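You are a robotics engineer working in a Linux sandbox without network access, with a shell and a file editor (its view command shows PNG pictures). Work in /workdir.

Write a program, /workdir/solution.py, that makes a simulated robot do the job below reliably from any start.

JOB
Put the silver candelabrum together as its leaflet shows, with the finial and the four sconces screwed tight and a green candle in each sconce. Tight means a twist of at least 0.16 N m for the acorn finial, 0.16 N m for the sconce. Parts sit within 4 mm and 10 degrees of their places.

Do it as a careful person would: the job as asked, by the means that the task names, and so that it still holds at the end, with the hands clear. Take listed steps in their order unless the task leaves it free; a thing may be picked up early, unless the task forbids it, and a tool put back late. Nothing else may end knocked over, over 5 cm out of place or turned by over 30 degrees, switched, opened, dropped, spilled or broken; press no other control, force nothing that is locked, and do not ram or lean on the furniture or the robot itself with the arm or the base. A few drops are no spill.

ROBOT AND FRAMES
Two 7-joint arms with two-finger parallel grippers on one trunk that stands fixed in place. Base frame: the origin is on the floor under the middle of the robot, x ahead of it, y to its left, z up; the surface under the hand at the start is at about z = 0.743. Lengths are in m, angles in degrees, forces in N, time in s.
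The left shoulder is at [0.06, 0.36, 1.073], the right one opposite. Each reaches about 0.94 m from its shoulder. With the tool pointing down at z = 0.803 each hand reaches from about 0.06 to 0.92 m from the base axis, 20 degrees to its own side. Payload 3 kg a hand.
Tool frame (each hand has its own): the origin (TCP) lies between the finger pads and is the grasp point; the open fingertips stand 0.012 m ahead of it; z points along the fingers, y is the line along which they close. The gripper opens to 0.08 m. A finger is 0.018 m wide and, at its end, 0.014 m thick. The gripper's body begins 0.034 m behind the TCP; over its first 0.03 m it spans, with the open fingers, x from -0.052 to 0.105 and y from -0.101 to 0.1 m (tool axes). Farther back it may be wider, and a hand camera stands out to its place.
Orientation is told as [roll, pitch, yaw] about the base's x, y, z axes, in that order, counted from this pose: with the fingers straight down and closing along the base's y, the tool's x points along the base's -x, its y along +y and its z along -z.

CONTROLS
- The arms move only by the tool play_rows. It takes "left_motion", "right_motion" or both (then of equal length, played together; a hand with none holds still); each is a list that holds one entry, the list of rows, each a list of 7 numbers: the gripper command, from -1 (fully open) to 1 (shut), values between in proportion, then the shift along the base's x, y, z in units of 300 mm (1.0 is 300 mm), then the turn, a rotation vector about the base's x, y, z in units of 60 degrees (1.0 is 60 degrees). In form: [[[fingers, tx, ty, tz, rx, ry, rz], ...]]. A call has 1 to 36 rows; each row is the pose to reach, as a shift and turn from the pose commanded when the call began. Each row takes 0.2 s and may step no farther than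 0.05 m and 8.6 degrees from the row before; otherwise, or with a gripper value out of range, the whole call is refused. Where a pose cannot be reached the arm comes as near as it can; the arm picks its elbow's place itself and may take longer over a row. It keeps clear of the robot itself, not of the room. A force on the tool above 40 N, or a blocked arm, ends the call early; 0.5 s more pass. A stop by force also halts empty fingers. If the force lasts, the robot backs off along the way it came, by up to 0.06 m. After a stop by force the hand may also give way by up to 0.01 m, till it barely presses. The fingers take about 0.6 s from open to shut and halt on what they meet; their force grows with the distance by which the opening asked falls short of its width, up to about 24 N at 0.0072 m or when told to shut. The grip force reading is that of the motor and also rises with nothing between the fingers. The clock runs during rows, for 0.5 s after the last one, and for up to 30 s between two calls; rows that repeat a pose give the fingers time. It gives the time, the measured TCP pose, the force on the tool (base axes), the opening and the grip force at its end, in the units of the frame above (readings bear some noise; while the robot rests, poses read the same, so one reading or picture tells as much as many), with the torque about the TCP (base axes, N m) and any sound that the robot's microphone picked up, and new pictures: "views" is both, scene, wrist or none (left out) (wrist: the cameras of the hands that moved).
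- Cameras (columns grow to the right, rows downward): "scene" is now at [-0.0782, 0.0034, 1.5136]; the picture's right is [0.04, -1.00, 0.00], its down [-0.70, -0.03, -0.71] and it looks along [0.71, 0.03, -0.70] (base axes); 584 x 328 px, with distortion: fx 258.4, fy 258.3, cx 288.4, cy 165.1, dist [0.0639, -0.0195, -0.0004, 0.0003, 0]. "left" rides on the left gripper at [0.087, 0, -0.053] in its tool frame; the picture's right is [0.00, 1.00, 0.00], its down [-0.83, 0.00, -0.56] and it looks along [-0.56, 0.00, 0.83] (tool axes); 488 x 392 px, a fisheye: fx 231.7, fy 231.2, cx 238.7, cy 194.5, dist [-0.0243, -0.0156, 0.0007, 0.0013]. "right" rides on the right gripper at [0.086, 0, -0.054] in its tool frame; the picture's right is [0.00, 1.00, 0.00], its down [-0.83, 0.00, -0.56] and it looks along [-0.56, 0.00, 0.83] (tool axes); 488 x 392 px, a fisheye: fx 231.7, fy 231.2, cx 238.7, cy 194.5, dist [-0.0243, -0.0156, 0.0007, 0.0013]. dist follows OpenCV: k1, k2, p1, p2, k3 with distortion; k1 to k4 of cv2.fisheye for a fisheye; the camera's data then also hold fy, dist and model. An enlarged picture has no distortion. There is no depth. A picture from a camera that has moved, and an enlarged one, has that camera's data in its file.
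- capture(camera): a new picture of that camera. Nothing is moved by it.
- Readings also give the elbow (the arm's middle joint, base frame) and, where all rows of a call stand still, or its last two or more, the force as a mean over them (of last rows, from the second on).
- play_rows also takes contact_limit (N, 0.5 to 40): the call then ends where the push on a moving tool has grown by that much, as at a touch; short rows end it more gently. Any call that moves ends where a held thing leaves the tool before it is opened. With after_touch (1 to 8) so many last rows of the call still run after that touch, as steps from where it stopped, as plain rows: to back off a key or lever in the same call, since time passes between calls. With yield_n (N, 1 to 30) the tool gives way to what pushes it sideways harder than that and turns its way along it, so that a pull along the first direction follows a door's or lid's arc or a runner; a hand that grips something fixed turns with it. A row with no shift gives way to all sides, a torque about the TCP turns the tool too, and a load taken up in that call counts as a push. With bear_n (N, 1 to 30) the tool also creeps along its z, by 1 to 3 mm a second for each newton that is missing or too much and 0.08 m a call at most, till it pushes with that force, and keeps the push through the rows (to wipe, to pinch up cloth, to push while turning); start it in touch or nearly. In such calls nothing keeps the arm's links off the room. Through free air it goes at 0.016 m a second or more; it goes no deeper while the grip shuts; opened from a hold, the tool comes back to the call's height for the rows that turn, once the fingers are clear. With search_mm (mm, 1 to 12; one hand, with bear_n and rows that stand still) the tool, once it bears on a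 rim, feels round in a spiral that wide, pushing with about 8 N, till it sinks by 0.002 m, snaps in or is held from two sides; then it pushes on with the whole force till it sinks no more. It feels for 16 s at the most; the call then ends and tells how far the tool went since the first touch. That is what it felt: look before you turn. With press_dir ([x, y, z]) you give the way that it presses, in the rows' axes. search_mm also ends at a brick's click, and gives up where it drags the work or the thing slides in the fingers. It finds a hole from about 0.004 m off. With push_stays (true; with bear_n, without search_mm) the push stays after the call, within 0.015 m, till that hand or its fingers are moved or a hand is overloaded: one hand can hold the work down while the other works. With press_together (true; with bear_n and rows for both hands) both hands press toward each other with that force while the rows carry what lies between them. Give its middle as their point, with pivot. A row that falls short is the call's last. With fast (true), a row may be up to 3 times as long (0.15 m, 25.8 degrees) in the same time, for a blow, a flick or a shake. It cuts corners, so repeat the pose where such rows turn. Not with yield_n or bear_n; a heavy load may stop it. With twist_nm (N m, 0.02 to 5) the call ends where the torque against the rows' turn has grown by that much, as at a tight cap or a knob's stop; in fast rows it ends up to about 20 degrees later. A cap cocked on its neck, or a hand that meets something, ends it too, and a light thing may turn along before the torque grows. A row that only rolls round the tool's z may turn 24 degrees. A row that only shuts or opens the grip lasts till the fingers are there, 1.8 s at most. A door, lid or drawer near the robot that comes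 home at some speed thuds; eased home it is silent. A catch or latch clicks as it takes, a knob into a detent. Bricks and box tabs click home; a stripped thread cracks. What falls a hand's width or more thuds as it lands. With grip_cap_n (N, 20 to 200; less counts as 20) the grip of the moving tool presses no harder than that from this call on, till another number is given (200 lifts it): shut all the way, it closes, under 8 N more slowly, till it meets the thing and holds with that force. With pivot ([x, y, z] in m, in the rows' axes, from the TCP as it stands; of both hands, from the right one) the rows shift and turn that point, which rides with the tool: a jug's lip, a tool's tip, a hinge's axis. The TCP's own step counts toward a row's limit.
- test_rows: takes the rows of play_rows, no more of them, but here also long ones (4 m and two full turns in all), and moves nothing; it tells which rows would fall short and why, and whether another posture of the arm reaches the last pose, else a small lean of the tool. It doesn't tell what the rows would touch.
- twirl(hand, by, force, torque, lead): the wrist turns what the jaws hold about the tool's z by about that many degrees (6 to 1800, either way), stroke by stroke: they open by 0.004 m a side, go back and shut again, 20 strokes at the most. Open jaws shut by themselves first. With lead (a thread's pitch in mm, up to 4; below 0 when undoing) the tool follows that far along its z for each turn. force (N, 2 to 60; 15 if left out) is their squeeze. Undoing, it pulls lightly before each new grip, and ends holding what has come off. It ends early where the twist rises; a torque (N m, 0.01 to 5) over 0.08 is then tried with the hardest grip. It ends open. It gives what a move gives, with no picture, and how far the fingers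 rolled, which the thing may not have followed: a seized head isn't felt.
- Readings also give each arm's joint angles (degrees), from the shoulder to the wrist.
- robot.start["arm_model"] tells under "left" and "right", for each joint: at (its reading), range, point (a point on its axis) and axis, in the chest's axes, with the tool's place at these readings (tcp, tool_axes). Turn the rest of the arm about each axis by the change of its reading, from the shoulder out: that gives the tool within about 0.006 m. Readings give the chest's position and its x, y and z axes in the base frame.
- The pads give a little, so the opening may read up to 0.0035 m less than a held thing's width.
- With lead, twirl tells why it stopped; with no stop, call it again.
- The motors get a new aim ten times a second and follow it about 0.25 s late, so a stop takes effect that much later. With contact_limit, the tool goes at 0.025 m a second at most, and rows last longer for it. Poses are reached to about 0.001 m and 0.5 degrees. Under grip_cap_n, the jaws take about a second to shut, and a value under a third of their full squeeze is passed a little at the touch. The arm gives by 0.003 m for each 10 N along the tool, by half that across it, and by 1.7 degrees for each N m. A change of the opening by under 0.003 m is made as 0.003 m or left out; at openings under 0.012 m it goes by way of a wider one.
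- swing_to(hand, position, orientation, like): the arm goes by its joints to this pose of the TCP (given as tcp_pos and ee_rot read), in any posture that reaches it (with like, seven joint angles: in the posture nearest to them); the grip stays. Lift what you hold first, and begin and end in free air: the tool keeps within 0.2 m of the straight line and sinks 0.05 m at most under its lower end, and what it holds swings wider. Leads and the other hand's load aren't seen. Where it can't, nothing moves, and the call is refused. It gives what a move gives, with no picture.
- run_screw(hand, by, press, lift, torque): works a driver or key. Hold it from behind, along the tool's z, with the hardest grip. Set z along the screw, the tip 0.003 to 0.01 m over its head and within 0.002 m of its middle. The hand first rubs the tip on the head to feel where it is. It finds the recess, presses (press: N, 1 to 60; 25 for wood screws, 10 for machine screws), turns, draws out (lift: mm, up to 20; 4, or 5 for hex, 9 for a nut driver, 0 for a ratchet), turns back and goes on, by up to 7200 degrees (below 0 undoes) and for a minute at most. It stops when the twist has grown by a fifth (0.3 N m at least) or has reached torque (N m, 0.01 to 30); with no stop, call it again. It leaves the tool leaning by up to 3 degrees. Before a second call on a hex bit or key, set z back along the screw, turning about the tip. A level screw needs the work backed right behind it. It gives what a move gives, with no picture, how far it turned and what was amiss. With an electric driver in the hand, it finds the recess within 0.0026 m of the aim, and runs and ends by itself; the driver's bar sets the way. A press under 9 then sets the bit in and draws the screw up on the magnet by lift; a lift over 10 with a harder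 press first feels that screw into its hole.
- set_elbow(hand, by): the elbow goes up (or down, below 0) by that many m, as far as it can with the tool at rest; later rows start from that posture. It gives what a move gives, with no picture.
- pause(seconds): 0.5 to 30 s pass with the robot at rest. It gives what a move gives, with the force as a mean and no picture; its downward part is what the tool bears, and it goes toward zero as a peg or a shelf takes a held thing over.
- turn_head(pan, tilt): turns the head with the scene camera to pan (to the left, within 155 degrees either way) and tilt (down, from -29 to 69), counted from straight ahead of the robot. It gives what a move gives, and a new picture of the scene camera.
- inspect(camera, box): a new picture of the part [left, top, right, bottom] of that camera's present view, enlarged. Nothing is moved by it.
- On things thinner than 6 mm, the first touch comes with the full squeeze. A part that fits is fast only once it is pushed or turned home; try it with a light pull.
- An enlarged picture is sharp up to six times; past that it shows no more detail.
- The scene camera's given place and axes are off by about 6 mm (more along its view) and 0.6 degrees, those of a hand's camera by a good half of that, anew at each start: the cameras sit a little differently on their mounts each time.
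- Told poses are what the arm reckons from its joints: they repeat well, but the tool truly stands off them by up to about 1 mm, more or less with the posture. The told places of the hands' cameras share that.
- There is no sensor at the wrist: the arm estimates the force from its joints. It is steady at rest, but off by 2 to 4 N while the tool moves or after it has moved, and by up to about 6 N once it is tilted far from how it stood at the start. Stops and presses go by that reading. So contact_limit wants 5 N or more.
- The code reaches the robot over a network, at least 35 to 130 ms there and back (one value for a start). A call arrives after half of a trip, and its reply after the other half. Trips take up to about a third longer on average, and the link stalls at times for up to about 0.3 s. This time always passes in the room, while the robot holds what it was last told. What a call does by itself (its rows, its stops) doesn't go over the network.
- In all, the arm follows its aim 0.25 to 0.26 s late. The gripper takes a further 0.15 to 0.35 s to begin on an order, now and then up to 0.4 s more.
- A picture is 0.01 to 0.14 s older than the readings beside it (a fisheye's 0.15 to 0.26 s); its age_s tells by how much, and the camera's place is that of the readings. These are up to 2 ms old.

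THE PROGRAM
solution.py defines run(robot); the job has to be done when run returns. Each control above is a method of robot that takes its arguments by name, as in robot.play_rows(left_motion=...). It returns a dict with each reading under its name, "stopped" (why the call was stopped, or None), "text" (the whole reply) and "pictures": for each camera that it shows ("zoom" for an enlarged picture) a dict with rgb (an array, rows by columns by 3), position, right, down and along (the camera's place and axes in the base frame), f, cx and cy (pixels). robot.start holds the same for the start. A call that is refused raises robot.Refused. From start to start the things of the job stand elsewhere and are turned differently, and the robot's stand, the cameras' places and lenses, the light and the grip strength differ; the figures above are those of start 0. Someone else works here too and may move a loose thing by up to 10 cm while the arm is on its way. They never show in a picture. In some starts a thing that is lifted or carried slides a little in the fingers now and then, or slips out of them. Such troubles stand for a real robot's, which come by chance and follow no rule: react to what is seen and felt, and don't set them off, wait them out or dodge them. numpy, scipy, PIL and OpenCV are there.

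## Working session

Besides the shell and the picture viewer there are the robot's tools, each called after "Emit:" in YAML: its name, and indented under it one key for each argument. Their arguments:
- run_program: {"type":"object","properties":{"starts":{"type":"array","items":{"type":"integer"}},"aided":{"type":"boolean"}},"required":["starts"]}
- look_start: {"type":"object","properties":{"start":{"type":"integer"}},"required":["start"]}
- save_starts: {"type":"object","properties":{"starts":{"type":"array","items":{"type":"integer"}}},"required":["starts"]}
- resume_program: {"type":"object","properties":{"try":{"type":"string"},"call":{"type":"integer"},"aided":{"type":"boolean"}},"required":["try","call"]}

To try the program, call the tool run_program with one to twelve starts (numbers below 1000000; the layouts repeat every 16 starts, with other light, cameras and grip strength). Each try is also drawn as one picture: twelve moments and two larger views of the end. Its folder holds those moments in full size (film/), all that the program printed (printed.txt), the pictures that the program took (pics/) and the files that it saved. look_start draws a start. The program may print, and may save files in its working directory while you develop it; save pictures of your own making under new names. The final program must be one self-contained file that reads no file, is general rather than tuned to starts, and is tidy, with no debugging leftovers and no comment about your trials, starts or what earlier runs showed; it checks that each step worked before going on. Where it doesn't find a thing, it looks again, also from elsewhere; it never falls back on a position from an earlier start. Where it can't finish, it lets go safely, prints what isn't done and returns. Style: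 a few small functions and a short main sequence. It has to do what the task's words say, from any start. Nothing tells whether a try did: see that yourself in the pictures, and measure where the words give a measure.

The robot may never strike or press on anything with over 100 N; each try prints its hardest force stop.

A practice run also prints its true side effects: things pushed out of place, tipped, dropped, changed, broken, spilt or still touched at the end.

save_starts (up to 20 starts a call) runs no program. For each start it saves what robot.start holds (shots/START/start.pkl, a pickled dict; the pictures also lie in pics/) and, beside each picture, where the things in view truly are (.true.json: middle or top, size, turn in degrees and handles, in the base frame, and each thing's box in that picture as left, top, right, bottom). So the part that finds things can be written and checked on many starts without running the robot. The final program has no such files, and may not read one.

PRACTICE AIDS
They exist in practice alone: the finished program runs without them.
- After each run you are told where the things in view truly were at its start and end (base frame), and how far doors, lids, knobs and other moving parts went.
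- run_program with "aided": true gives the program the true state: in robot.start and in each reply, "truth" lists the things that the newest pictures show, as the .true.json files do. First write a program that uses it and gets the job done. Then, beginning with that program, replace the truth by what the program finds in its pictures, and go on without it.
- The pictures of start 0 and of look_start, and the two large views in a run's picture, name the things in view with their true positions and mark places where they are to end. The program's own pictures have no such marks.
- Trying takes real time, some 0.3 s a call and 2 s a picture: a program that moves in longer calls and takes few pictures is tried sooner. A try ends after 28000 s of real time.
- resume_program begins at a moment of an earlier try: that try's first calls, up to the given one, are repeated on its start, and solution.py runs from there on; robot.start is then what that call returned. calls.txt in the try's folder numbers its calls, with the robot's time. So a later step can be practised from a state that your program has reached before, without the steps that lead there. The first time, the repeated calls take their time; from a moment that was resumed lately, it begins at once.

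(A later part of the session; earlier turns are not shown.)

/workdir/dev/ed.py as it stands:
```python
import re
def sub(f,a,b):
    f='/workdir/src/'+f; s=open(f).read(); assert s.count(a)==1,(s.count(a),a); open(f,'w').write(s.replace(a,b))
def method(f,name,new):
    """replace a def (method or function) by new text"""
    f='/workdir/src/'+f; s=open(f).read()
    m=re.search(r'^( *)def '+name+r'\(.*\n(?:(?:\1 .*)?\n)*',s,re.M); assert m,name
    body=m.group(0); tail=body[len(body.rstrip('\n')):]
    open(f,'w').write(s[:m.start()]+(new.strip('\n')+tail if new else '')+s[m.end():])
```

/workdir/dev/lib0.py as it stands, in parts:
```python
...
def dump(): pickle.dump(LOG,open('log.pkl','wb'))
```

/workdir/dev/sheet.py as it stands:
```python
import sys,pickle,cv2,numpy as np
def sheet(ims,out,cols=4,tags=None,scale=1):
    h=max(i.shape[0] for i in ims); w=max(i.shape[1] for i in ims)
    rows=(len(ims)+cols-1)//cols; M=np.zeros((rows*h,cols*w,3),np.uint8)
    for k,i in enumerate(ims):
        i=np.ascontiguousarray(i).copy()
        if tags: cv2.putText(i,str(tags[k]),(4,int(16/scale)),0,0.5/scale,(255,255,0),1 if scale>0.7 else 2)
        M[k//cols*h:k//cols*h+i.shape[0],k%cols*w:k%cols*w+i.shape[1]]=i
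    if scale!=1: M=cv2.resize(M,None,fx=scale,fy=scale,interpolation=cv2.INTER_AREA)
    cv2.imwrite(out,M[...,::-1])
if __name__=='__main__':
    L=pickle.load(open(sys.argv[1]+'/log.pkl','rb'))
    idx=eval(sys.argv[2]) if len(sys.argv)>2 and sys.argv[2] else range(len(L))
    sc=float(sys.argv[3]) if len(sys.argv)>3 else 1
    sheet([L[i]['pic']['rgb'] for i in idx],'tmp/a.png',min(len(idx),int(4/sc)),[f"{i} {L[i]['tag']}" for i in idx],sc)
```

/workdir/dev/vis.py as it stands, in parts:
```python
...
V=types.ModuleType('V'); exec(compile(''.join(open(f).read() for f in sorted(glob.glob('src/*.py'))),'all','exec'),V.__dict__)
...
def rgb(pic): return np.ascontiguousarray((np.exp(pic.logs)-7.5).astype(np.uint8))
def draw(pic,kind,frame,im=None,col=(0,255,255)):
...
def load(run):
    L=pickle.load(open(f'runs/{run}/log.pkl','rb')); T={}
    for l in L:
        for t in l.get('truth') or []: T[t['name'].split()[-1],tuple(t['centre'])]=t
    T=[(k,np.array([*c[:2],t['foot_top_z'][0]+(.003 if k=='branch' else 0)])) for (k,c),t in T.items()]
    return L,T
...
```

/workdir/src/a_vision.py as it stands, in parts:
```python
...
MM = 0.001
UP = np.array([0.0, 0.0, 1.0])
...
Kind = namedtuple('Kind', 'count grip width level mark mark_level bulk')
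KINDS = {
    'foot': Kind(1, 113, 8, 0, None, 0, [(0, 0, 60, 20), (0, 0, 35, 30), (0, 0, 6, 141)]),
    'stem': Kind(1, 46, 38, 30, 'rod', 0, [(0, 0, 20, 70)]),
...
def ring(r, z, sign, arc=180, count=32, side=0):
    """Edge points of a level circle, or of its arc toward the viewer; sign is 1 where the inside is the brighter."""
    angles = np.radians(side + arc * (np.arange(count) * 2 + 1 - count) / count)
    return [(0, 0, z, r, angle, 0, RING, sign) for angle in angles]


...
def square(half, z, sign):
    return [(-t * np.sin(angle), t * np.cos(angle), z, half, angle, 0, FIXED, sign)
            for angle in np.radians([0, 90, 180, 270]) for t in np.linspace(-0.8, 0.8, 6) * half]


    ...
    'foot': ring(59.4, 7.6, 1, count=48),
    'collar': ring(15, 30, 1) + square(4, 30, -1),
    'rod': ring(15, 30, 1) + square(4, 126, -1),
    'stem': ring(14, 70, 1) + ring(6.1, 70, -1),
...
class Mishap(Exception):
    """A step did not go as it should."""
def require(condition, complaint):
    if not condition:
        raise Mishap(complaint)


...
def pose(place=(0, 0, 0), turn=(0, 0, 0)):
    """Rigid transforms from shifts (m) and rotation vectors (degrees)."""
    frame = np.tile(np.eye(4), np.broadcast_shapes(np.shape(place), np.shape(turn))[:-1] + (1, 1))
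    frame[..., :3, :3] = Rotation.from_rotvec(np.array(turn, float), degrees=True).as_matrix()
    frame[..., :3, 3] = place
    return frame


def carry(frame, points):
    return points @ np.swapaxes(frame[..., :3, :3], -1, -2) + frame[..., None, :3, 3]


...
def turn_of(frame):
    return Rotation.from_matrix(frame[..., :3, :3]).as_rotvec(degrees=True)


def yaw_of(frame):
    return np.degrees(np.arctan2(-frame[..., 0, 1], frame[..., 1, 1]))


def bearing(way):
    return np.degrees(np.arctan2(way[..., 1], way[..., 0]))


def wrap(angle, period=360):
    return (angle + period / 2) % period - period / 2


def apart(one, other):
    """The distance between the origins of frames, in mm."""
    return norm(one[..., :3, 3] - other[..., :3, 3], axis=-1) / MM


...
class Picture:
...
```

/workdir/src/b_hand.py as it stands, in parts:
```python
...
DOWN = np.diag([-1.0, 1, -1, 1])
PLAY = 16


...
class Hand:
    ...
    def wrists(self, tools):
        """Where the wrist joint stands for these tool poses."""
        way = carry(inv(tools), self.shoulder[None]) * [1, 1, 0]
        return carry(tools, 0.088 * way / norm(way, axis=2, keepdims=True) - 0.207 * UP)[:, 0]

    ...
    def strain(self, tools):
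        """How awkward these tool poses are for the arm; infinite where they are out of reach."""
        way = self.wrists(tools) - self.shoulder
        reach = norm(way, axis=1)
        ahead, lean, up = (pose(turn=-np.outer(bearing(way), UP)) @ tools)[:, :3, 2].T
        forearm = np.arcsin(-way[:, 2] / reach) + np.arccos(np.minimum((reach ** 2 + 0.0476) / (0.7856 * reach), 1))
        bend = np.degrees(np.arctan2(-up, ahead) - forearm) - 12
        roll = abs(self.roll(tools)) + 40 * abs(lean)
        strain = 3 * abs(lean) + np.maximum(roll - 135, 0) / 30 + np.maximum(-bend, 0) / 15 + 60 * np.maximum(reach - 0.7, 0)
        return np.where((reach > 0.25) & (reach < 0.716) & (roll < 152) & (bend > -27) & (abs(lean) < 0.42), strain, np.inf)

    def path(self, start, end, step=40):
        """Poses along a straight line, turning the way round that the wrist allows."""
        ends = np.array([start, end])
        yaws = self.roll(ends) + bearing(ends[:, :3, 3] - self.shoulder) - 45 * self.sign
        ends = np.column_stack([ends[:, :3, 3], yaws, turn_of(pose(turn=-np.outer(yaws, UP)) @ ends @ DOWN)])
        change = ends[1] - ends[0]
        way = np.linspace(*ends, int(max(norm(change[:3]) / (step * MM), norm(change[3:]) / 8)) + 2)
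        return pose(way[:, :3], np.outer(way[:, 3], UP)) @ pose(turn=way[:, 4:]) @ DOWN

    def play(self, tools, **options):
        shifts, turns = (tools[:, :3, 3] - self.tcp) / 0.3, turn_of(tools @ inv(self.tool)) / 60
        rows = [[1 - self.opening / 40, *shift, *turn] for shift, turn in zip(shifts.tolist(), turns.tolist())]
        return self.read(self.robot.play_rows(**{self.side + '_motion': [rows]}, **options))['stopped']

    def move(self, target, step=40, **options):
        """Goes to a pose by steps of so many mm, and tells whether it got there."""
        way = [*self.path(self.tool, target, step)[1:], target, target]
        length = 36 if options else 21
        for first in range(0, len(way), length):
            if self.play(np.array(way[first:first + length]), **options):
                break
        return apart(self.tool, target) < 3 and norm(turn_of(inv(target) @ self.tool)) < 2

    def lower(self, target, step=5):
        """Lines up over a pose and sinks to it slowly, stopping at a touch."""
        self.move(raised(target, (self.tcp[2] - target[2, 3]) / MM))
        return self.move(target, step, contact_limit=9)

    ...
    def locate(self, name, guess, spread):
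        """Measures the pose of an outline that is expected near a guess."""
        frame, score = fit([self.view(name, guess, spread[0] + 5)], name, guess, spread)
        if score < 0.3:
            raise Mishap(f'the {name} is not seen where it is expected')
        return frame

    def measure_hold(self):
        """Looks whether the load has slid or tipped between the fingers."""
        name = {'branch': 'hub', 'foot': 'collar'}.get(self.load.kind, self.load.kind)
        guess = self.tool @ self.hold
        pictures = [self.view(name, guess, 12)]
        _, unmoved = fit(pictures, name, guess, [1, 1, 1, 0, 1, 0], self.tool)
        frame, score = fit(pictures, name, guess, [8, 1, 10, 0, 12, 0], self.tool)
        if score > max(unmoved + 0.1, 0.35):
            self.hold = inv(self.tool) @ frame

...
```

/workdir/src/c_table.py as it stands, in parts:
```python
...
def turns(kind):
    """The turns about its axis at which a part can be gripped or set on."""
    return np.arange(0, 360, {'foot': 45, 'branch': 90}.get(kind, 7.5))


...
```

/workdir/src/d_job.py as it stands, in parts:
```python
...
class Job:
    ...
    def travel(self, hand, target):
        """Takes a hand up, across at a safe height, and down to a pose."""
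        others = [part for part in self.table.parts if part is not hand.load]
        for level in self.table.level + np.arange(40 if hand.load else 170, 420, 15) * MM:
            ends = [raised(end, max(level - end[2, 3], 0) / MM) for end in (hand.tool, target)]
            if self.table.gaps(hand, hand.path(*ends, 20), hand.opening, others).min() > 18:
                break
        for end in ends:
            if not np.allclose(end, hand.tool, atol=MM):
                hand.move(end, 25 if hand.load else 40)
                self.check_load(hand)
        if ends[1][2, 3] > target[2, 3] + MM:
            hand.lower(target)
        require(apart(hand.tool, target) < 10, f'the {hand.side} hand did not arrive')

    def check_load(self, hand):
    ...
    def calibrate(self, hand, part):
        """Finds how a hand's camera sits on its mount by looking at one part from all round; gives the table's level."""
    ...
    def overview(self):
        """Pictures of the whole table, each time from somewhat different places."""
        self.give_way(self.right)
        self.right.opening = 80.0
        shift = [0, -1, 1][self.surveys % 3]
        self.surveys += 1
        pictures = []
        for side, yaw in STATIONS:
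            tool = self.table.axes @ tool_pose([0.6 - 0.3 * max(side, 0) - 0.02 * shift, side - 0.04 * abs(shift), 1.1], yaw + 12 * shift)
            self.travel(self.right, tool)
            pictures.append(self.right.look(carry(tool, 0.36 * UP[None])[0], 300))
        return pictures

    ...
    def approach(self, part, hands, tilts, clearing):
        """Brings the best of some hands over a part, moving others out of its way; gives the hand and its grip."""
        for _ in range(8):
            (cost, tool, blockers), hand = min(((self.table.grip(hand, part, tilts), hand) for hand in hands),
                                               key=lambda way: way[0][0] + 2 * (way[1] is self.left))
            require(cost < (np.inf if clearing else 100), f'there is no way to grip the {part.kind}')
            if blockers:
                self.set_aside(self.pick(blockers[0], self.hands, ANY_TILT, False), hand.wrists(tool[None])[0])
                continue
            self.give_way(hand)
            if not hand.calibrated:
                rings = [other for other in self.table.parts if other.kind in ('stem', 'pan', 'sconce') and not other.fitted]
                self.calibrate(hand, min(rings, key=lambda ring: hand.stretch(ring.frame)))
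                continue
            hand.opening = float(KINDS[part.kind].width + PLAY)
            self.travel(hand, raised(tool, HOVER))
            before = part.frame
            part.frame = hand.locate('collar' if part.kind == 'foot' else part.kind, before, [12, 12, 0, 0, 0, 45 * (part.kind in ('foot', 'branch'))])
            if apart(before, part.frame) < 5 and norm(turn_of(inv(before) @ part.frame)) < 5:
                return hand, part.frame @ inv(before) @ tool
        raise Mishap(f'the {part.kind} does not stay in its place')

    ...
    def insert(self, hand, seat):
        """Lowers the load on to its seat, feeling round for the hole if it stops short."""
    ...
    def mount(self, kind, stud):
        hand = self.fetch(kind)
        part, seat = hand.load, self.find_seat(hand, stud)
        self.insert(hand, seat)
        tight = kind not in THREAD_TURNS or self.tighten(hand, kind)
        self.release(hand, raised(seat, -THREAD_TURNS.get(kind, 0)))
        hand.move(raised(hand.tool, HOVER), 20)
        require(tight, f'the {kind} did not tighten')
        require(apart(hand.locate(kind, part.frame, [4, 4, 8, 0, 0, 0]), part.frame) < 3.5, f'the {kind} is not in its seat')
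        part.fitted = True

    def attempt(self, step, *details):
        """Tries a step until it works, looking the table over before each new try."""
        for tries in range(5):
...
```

```bash
cd /workdir && ls runs/012_start2/pics | head -8; df -h /workdir | tail -1; python3 - <<'E'
import sys; sys.path.insert(0,'dev')
from ed import *
sub('b_hand.py','''        return pose(way[:, :3], np.outer(way[:, 3], UP)) @ pose(turn=way[:, 4:]) @ DOWN
''','''        tools = pose(way[:, :3], np.outer(way[:, 3], UP)) @ pose(turn=way[:, 4:]) @ DOWN
        arms = self.wrists(tools) - self.shoulder
        return pose(arms * [1, 1, 0] * np.minimum(REACH / norm(arms, axis=1, keepdims=True) - 1, 0)) @ tools
''')
sub('b_hand.py',"PLAY = 16","PLAY = 16\nREACH = 0.716")
sub('b_hand.py',"(reach < 0.716)","(reach < REACH)")
sub('b_hand.py',"Poses along a straight line, turning","Poses along a straight line, as far as it is in reach, turning")
method('b_hand.py','move','''
    def move(self, target, step=40, **options):
        """Goes to a pose by steps of so many mm, and tells whether it got there."""
        most = 34 if options else 20
        for _ in range(6):
            way = self.path(self.tool, target, step)[1:]
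            if len(way) <= most:
                self.play(np.vstack([way, way[-1:], way[-1:]]), **options)
                break
            if self.play(way[:most], **options):
                break
        return apart(self.tool, target) < 3 and norm(turn_of(inv(target) @ self.tool)) < 2
''')
sub('b_hand.py','''        if score < 0.3:
            raise Mishap(f'the {name} is not seen where it is expected')
''','''        require(score > 0.3, f'the {name} is not seen where it is expected')
''')
sub('a_vision.py',"Kind(1, 113, 8,","Kind(1, 113, 9.5,")
E
cat > dev/hooks.py <<'E'


# ================================================================ development hooks
import pickle, time, sys
np.set_printoptions(suppress=True, linewidth=200)
LOG=[]; ST=dict(n=0,t=0,truth=None,pic=0,quiet=0)
def say(*a): print(f"[{ST['n']} {ST['t']:.0f}s]",*a,file=TRACE,flush=True)
class Spy:
    def __init__(s,robot): s.r=robot; s.start=robot.start; s.Refused=robot.Refused
    def __getattr__(s,name):
        f=getattr(s.r,name)
        def call(**k):
            ST['n']+=1; r=f(**k); ST['t']=r.get('time_s',ST['t'])
            if 'time_s' in r and 'left_tcp_pos' in r: ST['last']=r
            if name=='inspect': ST['truth']=r.get('truth'); ST['pic']+=1; r['pictures']['zoom']['no']=ST['pic']
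            if name=='twirl': say('  twirl',r.get('fingers rolled'),r['right_moment'],r['right_ft_force'],r['right_tcp_pos'])
            if 'search_mm' in k: say('  SEARCH',[l for l in r['text'].split('\n') if not l.startswith(('left','right','chest','head','time'))])
            if r.get('stopped') and 'torque asked' not in r['stopped']: say('  STOP',name,r['stopped'][-60:],r['left_ft_force'],r['right_ft_force'])
            if r.get('heard'): say('  HEARD',r['heard'])
            return r
        return call
def hook(cls,name):
    def deco(g):
        f=getattr(cls,name); setattr(cls,name,lambda *a,**k:g(f,*a,**k))
    return deco
@hook(Picture,'__init__')
def _(f,s,shot,*a): f(s,shot,*a); s.no=shot.get('no')
def true_error(name,frame):
    kind={'collar':'foot','rod':'foot','hub':'branch'}.get(name,name.split()[-1])
    T=[t for t in ST['truth'] or [] if t['name'].split()[-1]==kind]
    if not T: return ''
    c=carry(frame,UP[None]*MM*{'foot':70.5,'stem':35,'branch':22,'finial':19,'pan':5,'sconce':19,'candle':50}[kind])[0]
    t=min(T,key=lambda t:norm(t['centre']-c))
    return f"err {((c-t['centre'])/MM).round(1)} tilt {t['tilt']}"
_fit=fit
def fit(pictures,name,guess,spread,*a,**k):
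    frame,score=_fit(pictures,name,guess,spread,*a,**k)
    if not ST['quiet']:
        p=pictures[0]; LOG.append(dict(no=p.no,name=name,guess=guess,frame=frame,score=score,camera=p.camera,told=p.told,f=p.f,centre=p.centre,spread=spread,axes=a,truth=ST['truth'],by=sys._getframe(1).f_code.co_name))
        if LOG[-1]['by']!='calibrate': say(f"  #{p.no} {name} {score:.2f} d {((frame-guess)[:3,3]/MM).round(1)} {norm(turn_of(frame@inv(guess))):.1f}",true_error(name,frame))
    return frame,score
_solve=solve_mount
def solve_mount(*a):
    r=_solve(*a); say('  mount',(r[0][:3,3]/MM).round(1),turn_of(r[0]).round(2),r[1].round(4),round(r[2],2)); return r
@hook(Table,'search')
def _(f,*a):
    ST['quiet']=1
    try: return f(*a)
    finally: ST['quiet']=0
@hook(Table,'chart')
def _(f,s,P):
    f(s,P); LOG.append(dict(name='chart',pics=[dict(no=p.no,camera=p.camera,told=p.told,f=p.f,centre=p.centre) for p in P],level=s.level,bare=s.bare,heights=s.heights,axes=s.axes,parts=[(p.kind,p.frame) for p in s.parts]))
@hook(Job,'survey')
def _(f,s):
    f(s); z=[t['foot_top_z'][0] for t in s.robot.start.get('truth',[]) if 'foot' in t['name']]
    say('SURVEY',round(s.table.level,4),z,len(s.table.parts),' '.join(f"{p.kind[:2]}{p.frame[:2,3].round(3)}" for p in s.table.parts if not p.fitted))
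@hook(Job,'approach')
def _(f,s,part,*a):
    h,t=f(s,part,*a); say(f"PICK {h.side} {part.kind} {t[:3,3].round(3)} y{wrap(yaw_of(t)-bearing(t[:3,3]-h.shoulder)):.0f} t{np.degrees(np.arccos(min(1,-t[2,2]))):.0f}"); return h,t
@hook(Job,'find_spot')
def _(f,*a): r=f(*a); say('SPOT',r[:3,3].round(3)); return r
@hook(Job,'insert')
def _(f,s,hand,seat):
    try: f(s,hand,seat)
    finally: say('INSERT',hand.load.kind,(((hand.tool@hand.hold)-seat)[:3,3]/MM).round(1),ST['last']['right_ft_force'],'w',round(hand.width,1))
@hook(Hand,'move')
def _(f,s,target,*a,**k):
    r=f(s,target,*a,**k)
    if not r: say('  SHORT',s.side,target[:3,3].round(3),((s.tool-target)[:3,3]/MM).round(1),turn_of(inv(target)@s.tool).round(1),ST['last'][s.side+'_joint angles'])
    return r
@hook(Mishap,'__init__')
def _(f,s,*a): f(s,*a); say('MISHAP',*a)
_run=run
def run(robot):
    global TRACE
    TRACE=open('trace.txt','w')
    try: _run(Spy(robot))
    finally: pickle.dump(LOG,open('log.pkl','wb'))
E
cat > build.sh <<'E'
#!/bin/sh
cd /workdir; cat src/*.py "$@" > solution.py; python3 -c "import solution"; rm -rf __pycache__; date
E
chmod +x build.sh; ./build.sh dev/hooks.py; python3 dev/fake.py "[15]" | tail -2
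```

```text
000_left.json
000_left.png
000_right.json
000_right.png
000_scene.json
000_scene.png
003_zoom.json
003_zoom.png
/dev/vda        252G  1.9G   80G   3% /
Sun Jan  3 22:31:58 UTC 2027
R:foot(y176 t28 g62) -> [ 0.69 -0.42] R:stem(y179 t35 g36) L:branch(y23 t0 g131) -> [0.6  0.18] R:branch(y-30 t0 g43) R:finial(y-179 t20 g21) -> [0.54 0.2 ] R:finial(y-7 t0 g31) R:pan(y-66 t0 g31) R:pan(y83 t0 g22) R:pan(y-170 t10 g7) -> [0.69 0.05] R:pan(y40 t0 g22) R:sconce(y-83 t0 g17) -> [ 0.56 -0.12] L:pan(y176 t45 g20) -> [0.58 0.11] R:pan(y-1 t0 g31) R:sconce(y-73 t0 g14) R:sconce(y-93 t0 g20) R:sconce(y-3 t0 g13) R:candle(y3 t0 g21) -> [0.63 0.11] R:sconce(y154 t28 g6) -> [0.7  0.01] R:sconce(y-29 t0 g29) R:candle(y3 t0 g139) R:candle(y2 t0 g21) R:candle(y1 t0 g21) R:candle(y-1 t0 g56) The candelabrum is complete.
4
```

Emit:
run_program:
  starts: [1]
  aided: true

```text
start 1: the program ran to its end; ended at 204 s after 70 calls; force stops 0; side effects: none; picture: runs/013_start1/film.png
truly, at the start (base frame, m): candelabrum foot middle [0.702, 0.118, 0.811], turned -90.0 degrees; baluster stem middle [0.602, 0.221, 0.776], turned -75.0 degrees; four-armed branch middle [0.775, 0.286, 0.763], turned -91.0 degrees; drip pan middle [0.564, 0.035, 0.746], turned -100.0 degrees; green candle middle [0.655, -0.178, 0.796], turned -84.0 degrees; drip pan middle [0.68, -0.009, 0.746], turned -95.0 degrees; green candle middle [0.715, -0.172, 0.796], turned -84.0 degrees; drip pan middle [0.765, -0.005, 0.746], turned -76.0 degrees; green candle middle [0.775, -0.166, 0.796], turned -84.0 degrees; drip pan middle [0.849, 0.082, 0.746], turned -122.0 degrees; green candle middle [0.834, -0.16, 0.796], turned -84.0 degrees; acorn finial middle [0.572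, 0.322, 0.76], turned -93.0 degrees; sconce middle [0.6, -0.106, 0.76], turned -77.0 degrees; sconce middle [0.697, -0.086, 0.76], turned -96.0 degrees; sconce middle [0.752, -0.081, 0.76], turned -48.0 degrees; sconce middle [0.867, -0.085, 0.76], turned -76.0 degrees
truly, at the end (base frame, m): candelabrum foot middle [0.702, 0.118, 0.811], turned -90.0 degrees; baluster stem middle [0.602, 0.221, 0.776], turned -75.0 degrees; four-armed branch middle [0.775, 0.286, 0.763], turned -91.0 degrees; drip pan middle [0.564, 0.035, 0.746], turned -100.0 degrees; green candle middle [0.655, -0.178, 0.796], turned -84.0 degrees; drip pan middle [0.68, -0.009, 0.746], turned -95.0 degrees; green candle middle [0.715, -0.172, 0.796], turned -84.0 degrees; drip pan middle [0.765, -0.005, 0.746], turned -76.0 degrees; green candle middle [0.775, -0.166, 0.796], turned -84.0 degrees; drip pan middle [0.849, 0.082, 0.746], turned -122.0 degrees; green candle middle [0.834, -0.16, 0.796], turned -84.0 degrees; acorn finial middle [0.572, 0.322, 0.76], turned -93.0 degrees; sconce middle [0.6, -0.106, 0.76], turned -77.0 degrees; sconce middle [0.697, -0.086, 0.76], turned -96.0 degrees; sconce middle [0.752, -0.081, 0.76], turned -48.0 degrees; sconce middle [0.867, -0.085, 0.76], turned -76.0 degrees
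Setback: the collar is not seen where it is expected
Setback: the collar is not seen where it is expected
Setback: the collar is not seen where it is expected
Setback: the collar is not seen where it is expected
Setback: the collar is not seen where it is expected
Not fitted: stem, branch, finial, pan, pan, pan, pan, sconce, sconce, sconce, sconce, candle, candle, candle, candle
```

```bash
cd /workdir && cut -c1-150 runs/013_start1/trace.txt | head -8; cat > dev/show.py <<'E'
from vis import *
def picture(run,l):
    f=sorted(glob.glob(f'runs/{run}/pics/*_zoom.png'),key=lambda f:int(f.split('/')[-1].split('_')[0]))[l['no']-1]
    c=l['camera']; return V.Picture(dict(rgb=cv2.imread(f)[...,::-1],position=c[:3,3],right=c[:3,0],down=c[:3,1],along=c[:3,2],f=l['f'],cx=l['centre'][0],cy=l['centre'][1]))
def log(run): return pickle.load(open(f'runs/{run}/log.pkl','rb'))
if __name__=='__main__':
    ims=[];tags=[]
    for a in sys.argv[1:]:
        run,nos=a.split(':'); L=log(run)
        for n in eval('['+nos+']'):
            c=[l for l in L if l.get('no')==n]
            if c: l=c[-1]; ims.append(draw(picture(run,l),l['name'],l['frame'])); tags.append(f"{n} {l['name']} {l['score']:.2f}")
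            else: ims.append(rgb(picture(run,dict(L[0],no=n)))); tags.append(n)
    sheet(ims,'tmp/a.png',min(4,len(ims)),tags,.8)
E
python3 dev/show.py 013_start1:1,2,3,4,6,8,12,13
```

```text
[16 24s]   SHORT right [0.592 0.059 0.91 ] [-7.2 -6.4  0.3] [-0.2 -0.2 -0.2] [32.4, 65.3, 14.7, 38.0, -11.4, 112.6, 3.5]
[25 35s]   mount [-0.7  4.8 -2.8] [ 0.17 -0.27  0.53] [0.5639 0.0341 0.7498] 0.33
[25 35s] SURVEY 0.7418 [0.741] 16 fo[0.702 0.117] st[0.603 0.219] pa[0.564 0.034] pa[ 0.681 -0.01 ] pa[ 0.765 -0.007] pa[0.847 0.08 ] sc[ 0.697 -0.087
[29 62s]   #13 collar 0.26 d [-0.3  0.1  0. ] 4.4 err [-0.4 -1.1  1.3] tilt 0
[29 62s] MISHAP the collar is not seen where it is expected
[37 74s] SURVEY 0.7418 [0.741] 16 fo[0.702 0.116] st[0.602 0.218] pa[0.564 0.034] pa[ 0.68  -0.011] pa[ 0.765 -0.007] pa[0.847 0.08 ] sc[ 0.697 -0.088
[39 96s]   #18 collar 0.26 d [-0.2  1.5  0. ] 3.1 err [-0.4 -0.5  1.3] tilt 0
[39 96s] MISHAP the collar is not seen where it is expected
```

View /workdir/tmp/a.png

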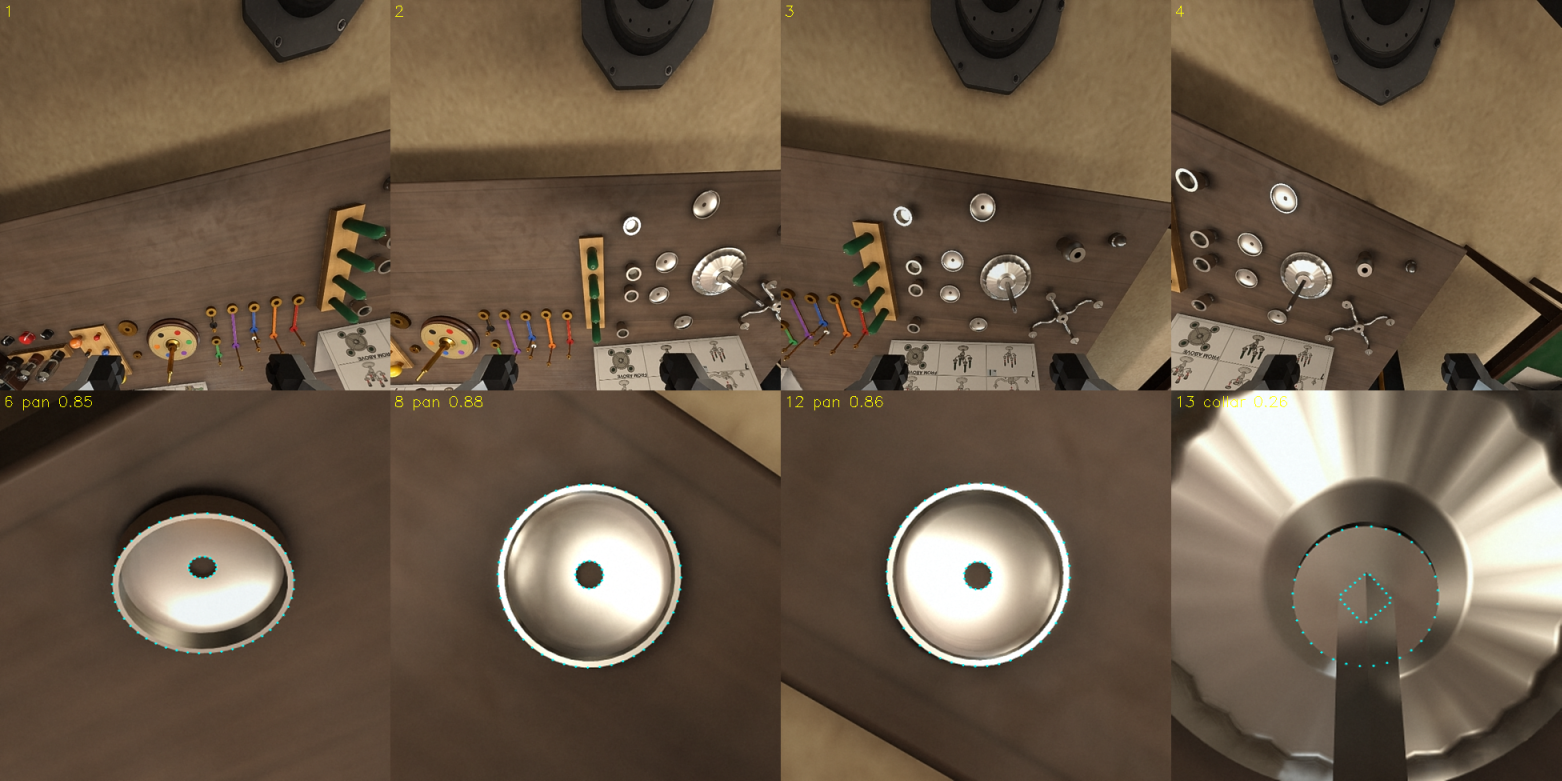

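```bash
cd /workdir && python3 - <<'E'
import sys; sys.path.insert(0,'dev')
from ed import *
sub('a_vision.py',"    'collar': ring(15, 30, 1) + square(4, 30, -1),\n","")
sub('b_hand.py',"{'branch': 'hub', 'foot': 'collar'}","{'branch': 'hub'}")
sub('d_job.py',"'collar' if part.kind == 'foot' else part.kind, before, [12, 12, 0, 0, 0, 45 * (part.kind in ('foot', 'branch'))]","part.kind, before, [12, 12, 0, 0, 0, 15 * (part.kind == 'branch')]")
sub('c_table.py',"{'foot': 45, 'branch': 90}.get(kind, 7.5)","90 if kind == 'branch' else 7.5")
sub('d_job.py',"carry(tool, 0.36 * UP[None])[0], 300","carry(tool, np.array([[-0.03, 0, 0.36]]))[0], 230")
sub('d_job.py',"        require(apart(hand.tool, target) < 10, f'the {hand.side} hand did not arrive')\n","")
sub('d_job.py',"""        part.fitted = True
""","""        part.fitted = True
        if kind == 'stem':
            self.calibrate(hand, part)
""")
E
./build.sh dev/hooks.py
```

```text
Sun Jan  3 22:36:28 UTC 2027
```

Emit:
run_program:
  starts: [1,6]
  aided: true

```text
start 1: the program ran to its end; ended at 296 s after 122 calls; force stops 0; side effects: none; picture: runs/014_start1/film.png
truly, at the start (base frame, m): candelabrum foot middle [0.702, 0.118, 0.811], turned -90.0 degrees; baluster stem middle [0.602, 0.221, 0.776], turned -75.0 degrees; four-armed branch middle [0.775, 0.286, 0.763], turned -91.0 degrees; drip pan middle [0.564, 0.035, 0.746], turned -100.0 degrees; green candle middle [0.655, -0.178, 0.796], turned -84.0 degrees; drip pan middle [0.68, -0.009, 0.746], turned -95.0 degrees; green candle middle [0.715, -0.172, 0.796], turned -84.0 degrees; drip pan middle [0.765, -0.005, 0.746], turned -76.0 degrees; green candle middle [0.775, -0.166, 0.796], turned -84.0 degrees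; drip pan middle [0.849, 0.082, 0.746], turned -122.0 degrees; green candle middle [0.834, -0.16, 0.796], turned -84.0 degrees; acorn finial middle [0.572, 0.322, 0.76], turned -93.0 degrees; sconce middle [0.6, -0.106, 0.76], turned -77.0 degrees; sconce middle [0.697, -0.086, 0.76], turned -96.0 degrees; sconce middle [0.752, -0.081, 0.76], turned -48.0 degrees; sconce middle [0.867, -0.085, 0.76], turned -76.0 degrees
truly, at the end (base frame, m): candelabrum foot middle [0.645, -0.422, 0.811], turned -122.0 degrees; baluster stem middle [0.645, -0.422, 0.806], turned 50.0 degrees; four-armed branch middle [0.775, 0.286, 0.763], turned -91.0 degrees; drip pan middle [0.564, 0.035, 0.746], turned -100.0 degrees; green candle middle [0.655, -0.178, 0.796], turned -84.0 degrees; drip pan middle [0.68, -0.009, 0.746], turned -95.0 degrees; green candle middle [0.715, -0.172, 0.796], turned -84.0 degrees; drip pan middle [0.765, -0.005, 0.746], turned -76.0 degrees; green candle middle [0.775, -0.166, 0.796], turned -84.0 degrees; drip pan middle [0.849, 0.082, 0.746], turned -122.0 degrees; green candle middle [0.834, -0.16, 0.796], turned -84.0 degrees; acorn finial middle [0.572, 0.322, 0.76], turned -93.0 degrees; sconce middle [0.6, -0.106, 0.76], turned -77.0 degrees; sconce middle [0.697, -0.086, 0.76], turned -96.0 degrees; sconce middle [0.752, -0.081, 0.76], turned -48.0 degrees; sconce middle [0.867, -0.085, 0.76], turned -76.0 degrees
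Setback: the stem is not seen where it is expected
Setback: the stem is not seen where it is expected
Setback: the stem is not seen where it is expected
Setback: the stem is not seen where it is expected
Setback: no stem is found
Not fitted: stem, branch, finial, pan, pan, pan, pan, sconce, sconce, sconce, sconce, candle, candle, candle, candle

start 6: the program ran to its end; ended at 308 s after 126 calls; force stops 0; side effects: none; picture: runs/014_start6/film.png
truly, at the start (base frame, m): candelabrum foot middle [0.541, -0.497, 0.801], turned -123.0 degrees; baluster stem middle [0.633, -0.36, 0.765], turned -143.0 degrees; four-armed branch middle [0.751, -0.432, 0.752], turned -125.0 degrees; drip pan middle [0.385, -0.525, 0.735], turned -111.0 degrees; green candle middle [0.295, -0.618, 0.785], turned -141.0 degrees; drip pan middle [0.434, -0.578, 0.735], turned -137.0 degrees; green candle middle [0.332, -0.665, 0.785], turned -141.0 degrees; drip pan middle [0.485, -0.628, 0.735], turned -129.0 degrees; green candle middle [0.37, -0.712, 0.785], turned -141.0 degrees; drip pan middle [0.594, -0.64, 0.735], turned -122.0 degrees; green candle middle [0.407, -0.758, 0.785], turned -141.0 degrees; acorn finial middle [0.65, -0.265, 0.749], turned -129.0 degrees; sconce middle [0.331, -0.475, 0.749], turned -120.0 degrees; sconce middle [0.365, -0.603, 0.749], turned -130.0 degrees; sconce middle [0.454, -0.69, 0.749], turned -140.0 degrees; sconce middle [0.515, -0.787, 0.749], turned -127.0 degrees
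truly, at the end (base frame, m): candelabrum foot middle [0.037, -0.901, 0.801], turned -169.0 degrees; baluster stem middle [0.037, -0.901, 0.795], turned 94.0 degrees; four-armed branch middle [0.751, -0.432, 0.752], turned -125.0 degrees; drip pan middle [0.385, -0.525, 0.735], turned -111.0 degrees; green candle middle [0.295, -0.618, 0.785], turned -141.0 degrees; drip pan middle [0.434, -0.578, 0.735], turned -137.0 degrees; green candle middle [0.332, -0.665, 0.785], turned -141.0 degrees; drip pan middle [0.485, -0.628, 0.735], turned -129.0 degrees; green candle middle [0.37, -0.712, 0.785], turned -141.0 degrees; drip pan middle [0.594, -0.64, 0.735], turned -122.0 degrees; green candle middle [0.407, -0.758, 0.785], turned -141.0 degrees; acorn finial middle [0.65, -0.265, 0.749], turned -129.0 degrees; sconce middle [0.331, -0.475, 0.749], turned -120.0 degrees; sconce middle [0.365, -0.603, 0.749], turned -130.0 degrees; sconce middle [0.454, -0.69, 0.749], turned -140.0 degrees; sconce middle [0.515, -0.787, 0.749], turned -127.0 degrees
Setback: the stem is not seen where it is expected
Setback: the stem is not seen where it is expected
Setback: the stem is not seen where it is expected
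Setback: the stem is not seen where it is expected
Setback: the stem is not seen where it is expected
Not fitted: stem, branch, finial, pan, pan, pan, pan, sconce, sconce, sconce, sconce, candle, candle, candle, candle
```

```bash
cd /workdir; for s in 1 6; do cut -c1-130 runs/014_start$s/trace.txt | sed '/MISHAP/q'; done; python3 dev/show.py 014_start1:18,19,20,21 014_start6:18,19,20,21
```

```text
[16 25s]   SHORT right [0.592 0.058 0.91 ] [-7.9 -5.8  0. ] [-0.   0.  -0.3] [32.6, 65.4, 14.7, 37.8, -11.4, 112.8, 3.5]
[25 35s]   mount [-1.1  5.2 -2.6] [ 0.23 -0.21  0.56] [0.5639 0.0341 0.75  ] 0.53
[25 35s] SURVEY 0.742 [0.741] 16 fo[0.702 0.117] st[0.602 0.219] pa[0.564 0.035] pa[ 0.68 -0.01] pa[ 0.765 -0.006] pa[0.849 0.081]
[29 63s]   #13 foot 0.75 d [ 0.1 -0.1  0. ] 0.0 err [-0.1 -1.   1.5] tilt 0
[29 63s] PICK right foot [0.702 0.117 0.855] y1 t0
[35 74s] SPOT [ 0.645 -0.423  0.742]
[36 76s]   SHORT right [0.702 0.117 0.992] [-4.1 -3.   0.9] [-0. -0. -0.] [32.4, 60.5, 11.7, 36.0, -10.4, 83.8, 1.7]
[41 88s]   #14 foot 0.65 d [ 0.1 -0.2 -1. ] 0.4 err [-0.5 -0.6  0.2] tilt 0
[41 88s]   #14 foot 0.65 d [ 0.2 -0.2 -1.3] 0.6 err [-0.8 -0.7 -0.1] tilt 0
[46 98s]   #15 foot 0.59 d [-0.1  0.3  0. ] 0.0 err [-0.2 -0.8  1.5] tilt 0
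[51 109s]   #16 stem 0.77 d [ 0.3 -0.1  0. ] 0.0 err [ 0.8 -1.7  1. ] tilt 0
[51 109s] PICK right stem [0.603 0.219 0.788] y178 t35
[61 130s]   #17 rod 0.76 d [ 0.4 -0.5  0. ] 0.4 err [ 0.2 -1.4  1.5] tilt 0
[62 130s]   #18 stem 0.59 d [ 0.6 -0.3  0. ] 1.0 err [-0.  -1.6  1.4] tilt 0
[62 130s]   #18 stem 0.45 d [-7.2  0.9 -1.2] 5.8 err [-3.7 -1.1 -0. ] tilt 0
[67 147s] INSERT stem [-0.2 -0.   0.2] [-2.8, 0.5, 5.0] w 37.6
[70 151s]   #19 stem 0.26 d [ 0.5 -0.3 -8. ] 0.0 err [ 0.7 -1.7 -7. ] tilt 0
[70 151s] MISHAP the stem is not seen where it is expected
[25 38s]   mount [1.9 4.7 2.1] [-0.18  0.11 -0.21] [ 0.4847 -0.628   0.7384] 0.62
[25 38s] SURVEY 0.7304 [0.73] 16 fo[ 0.541 -0.497] st[ 0.632 -0.359] pa[ 0.385 -0.524] pa[ 0.434 -0.578] pa[ 0.593 -0.639] pa[ 0.4
[28 63s]   #13 foot 0.72 d [ 0.4 -0.3  0. ] 0.0 err [ 0.2  0.  -0.1] tilt 0
[28 63s] PICK right foot [ 0.541 -0.497  0.843] y1 t0
[34 75s] SPOT [ 0.038 -0.902  0.73 ]
[40 90s]   #14 foot 0.45 d [-0.   0.2 -1. ] 0.9 err [-0.1 -1.6  0.2] tilt 0
[40 90s]   #14 foot 0.51 d [ 0.  -0.2 -2.6] 0.7 err [-0.4  0.1 -1.4] tilt 0
[44 100s]   SHORT right [ 0.037 -0.903  0.931] [ 0.9  0.2 -2.9] [-0.1  0.  -0. ] [-134.6, 14.5, 42.6, 127.5, -14.5, 42.9, -3.3]
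[45 100s]   #15 foot 0.60 d [-0.8  1.1  0. ] 0.0 err [-0.2  0.  -0.1] tilt 0
[50 110s]   #16 stem 0.84 d [0.6 0.  0. ] 0.0 err [-0.5  0.8  0.4] tilt 0
[50 110s] PICK right stem [ 0.632 -0.359  0.776] y15 t35
[60 132s]   #17 rod 0.77 d [ 0. -0.  0.] 15.0 err [-0.1  0.  -0.1] tilt 0
[61 132s]   #18 stem 0.49 d [-0.  -1.1  0.3] 1.0 err [-0.  -0.   0.5] tilt 0
[61 132s]   #18 stem 0.42 d [ 0.6  6.2 -0.5] 5.1 err [ 0.4  3.6 -0.5] tilt 0
[66 150s] INSERT stem [-0.2 -0.1 -0.2] [1.8, 3.1, 1.7] w 35.9
[69 154s]   #19 stem 0.22 d [-0.6 -0.8 -8. ] 0.0 err [-0.7 -0.8 -7.6] tilt 0
[69 154s] MISHAP the stem is not seen where it is expected
```

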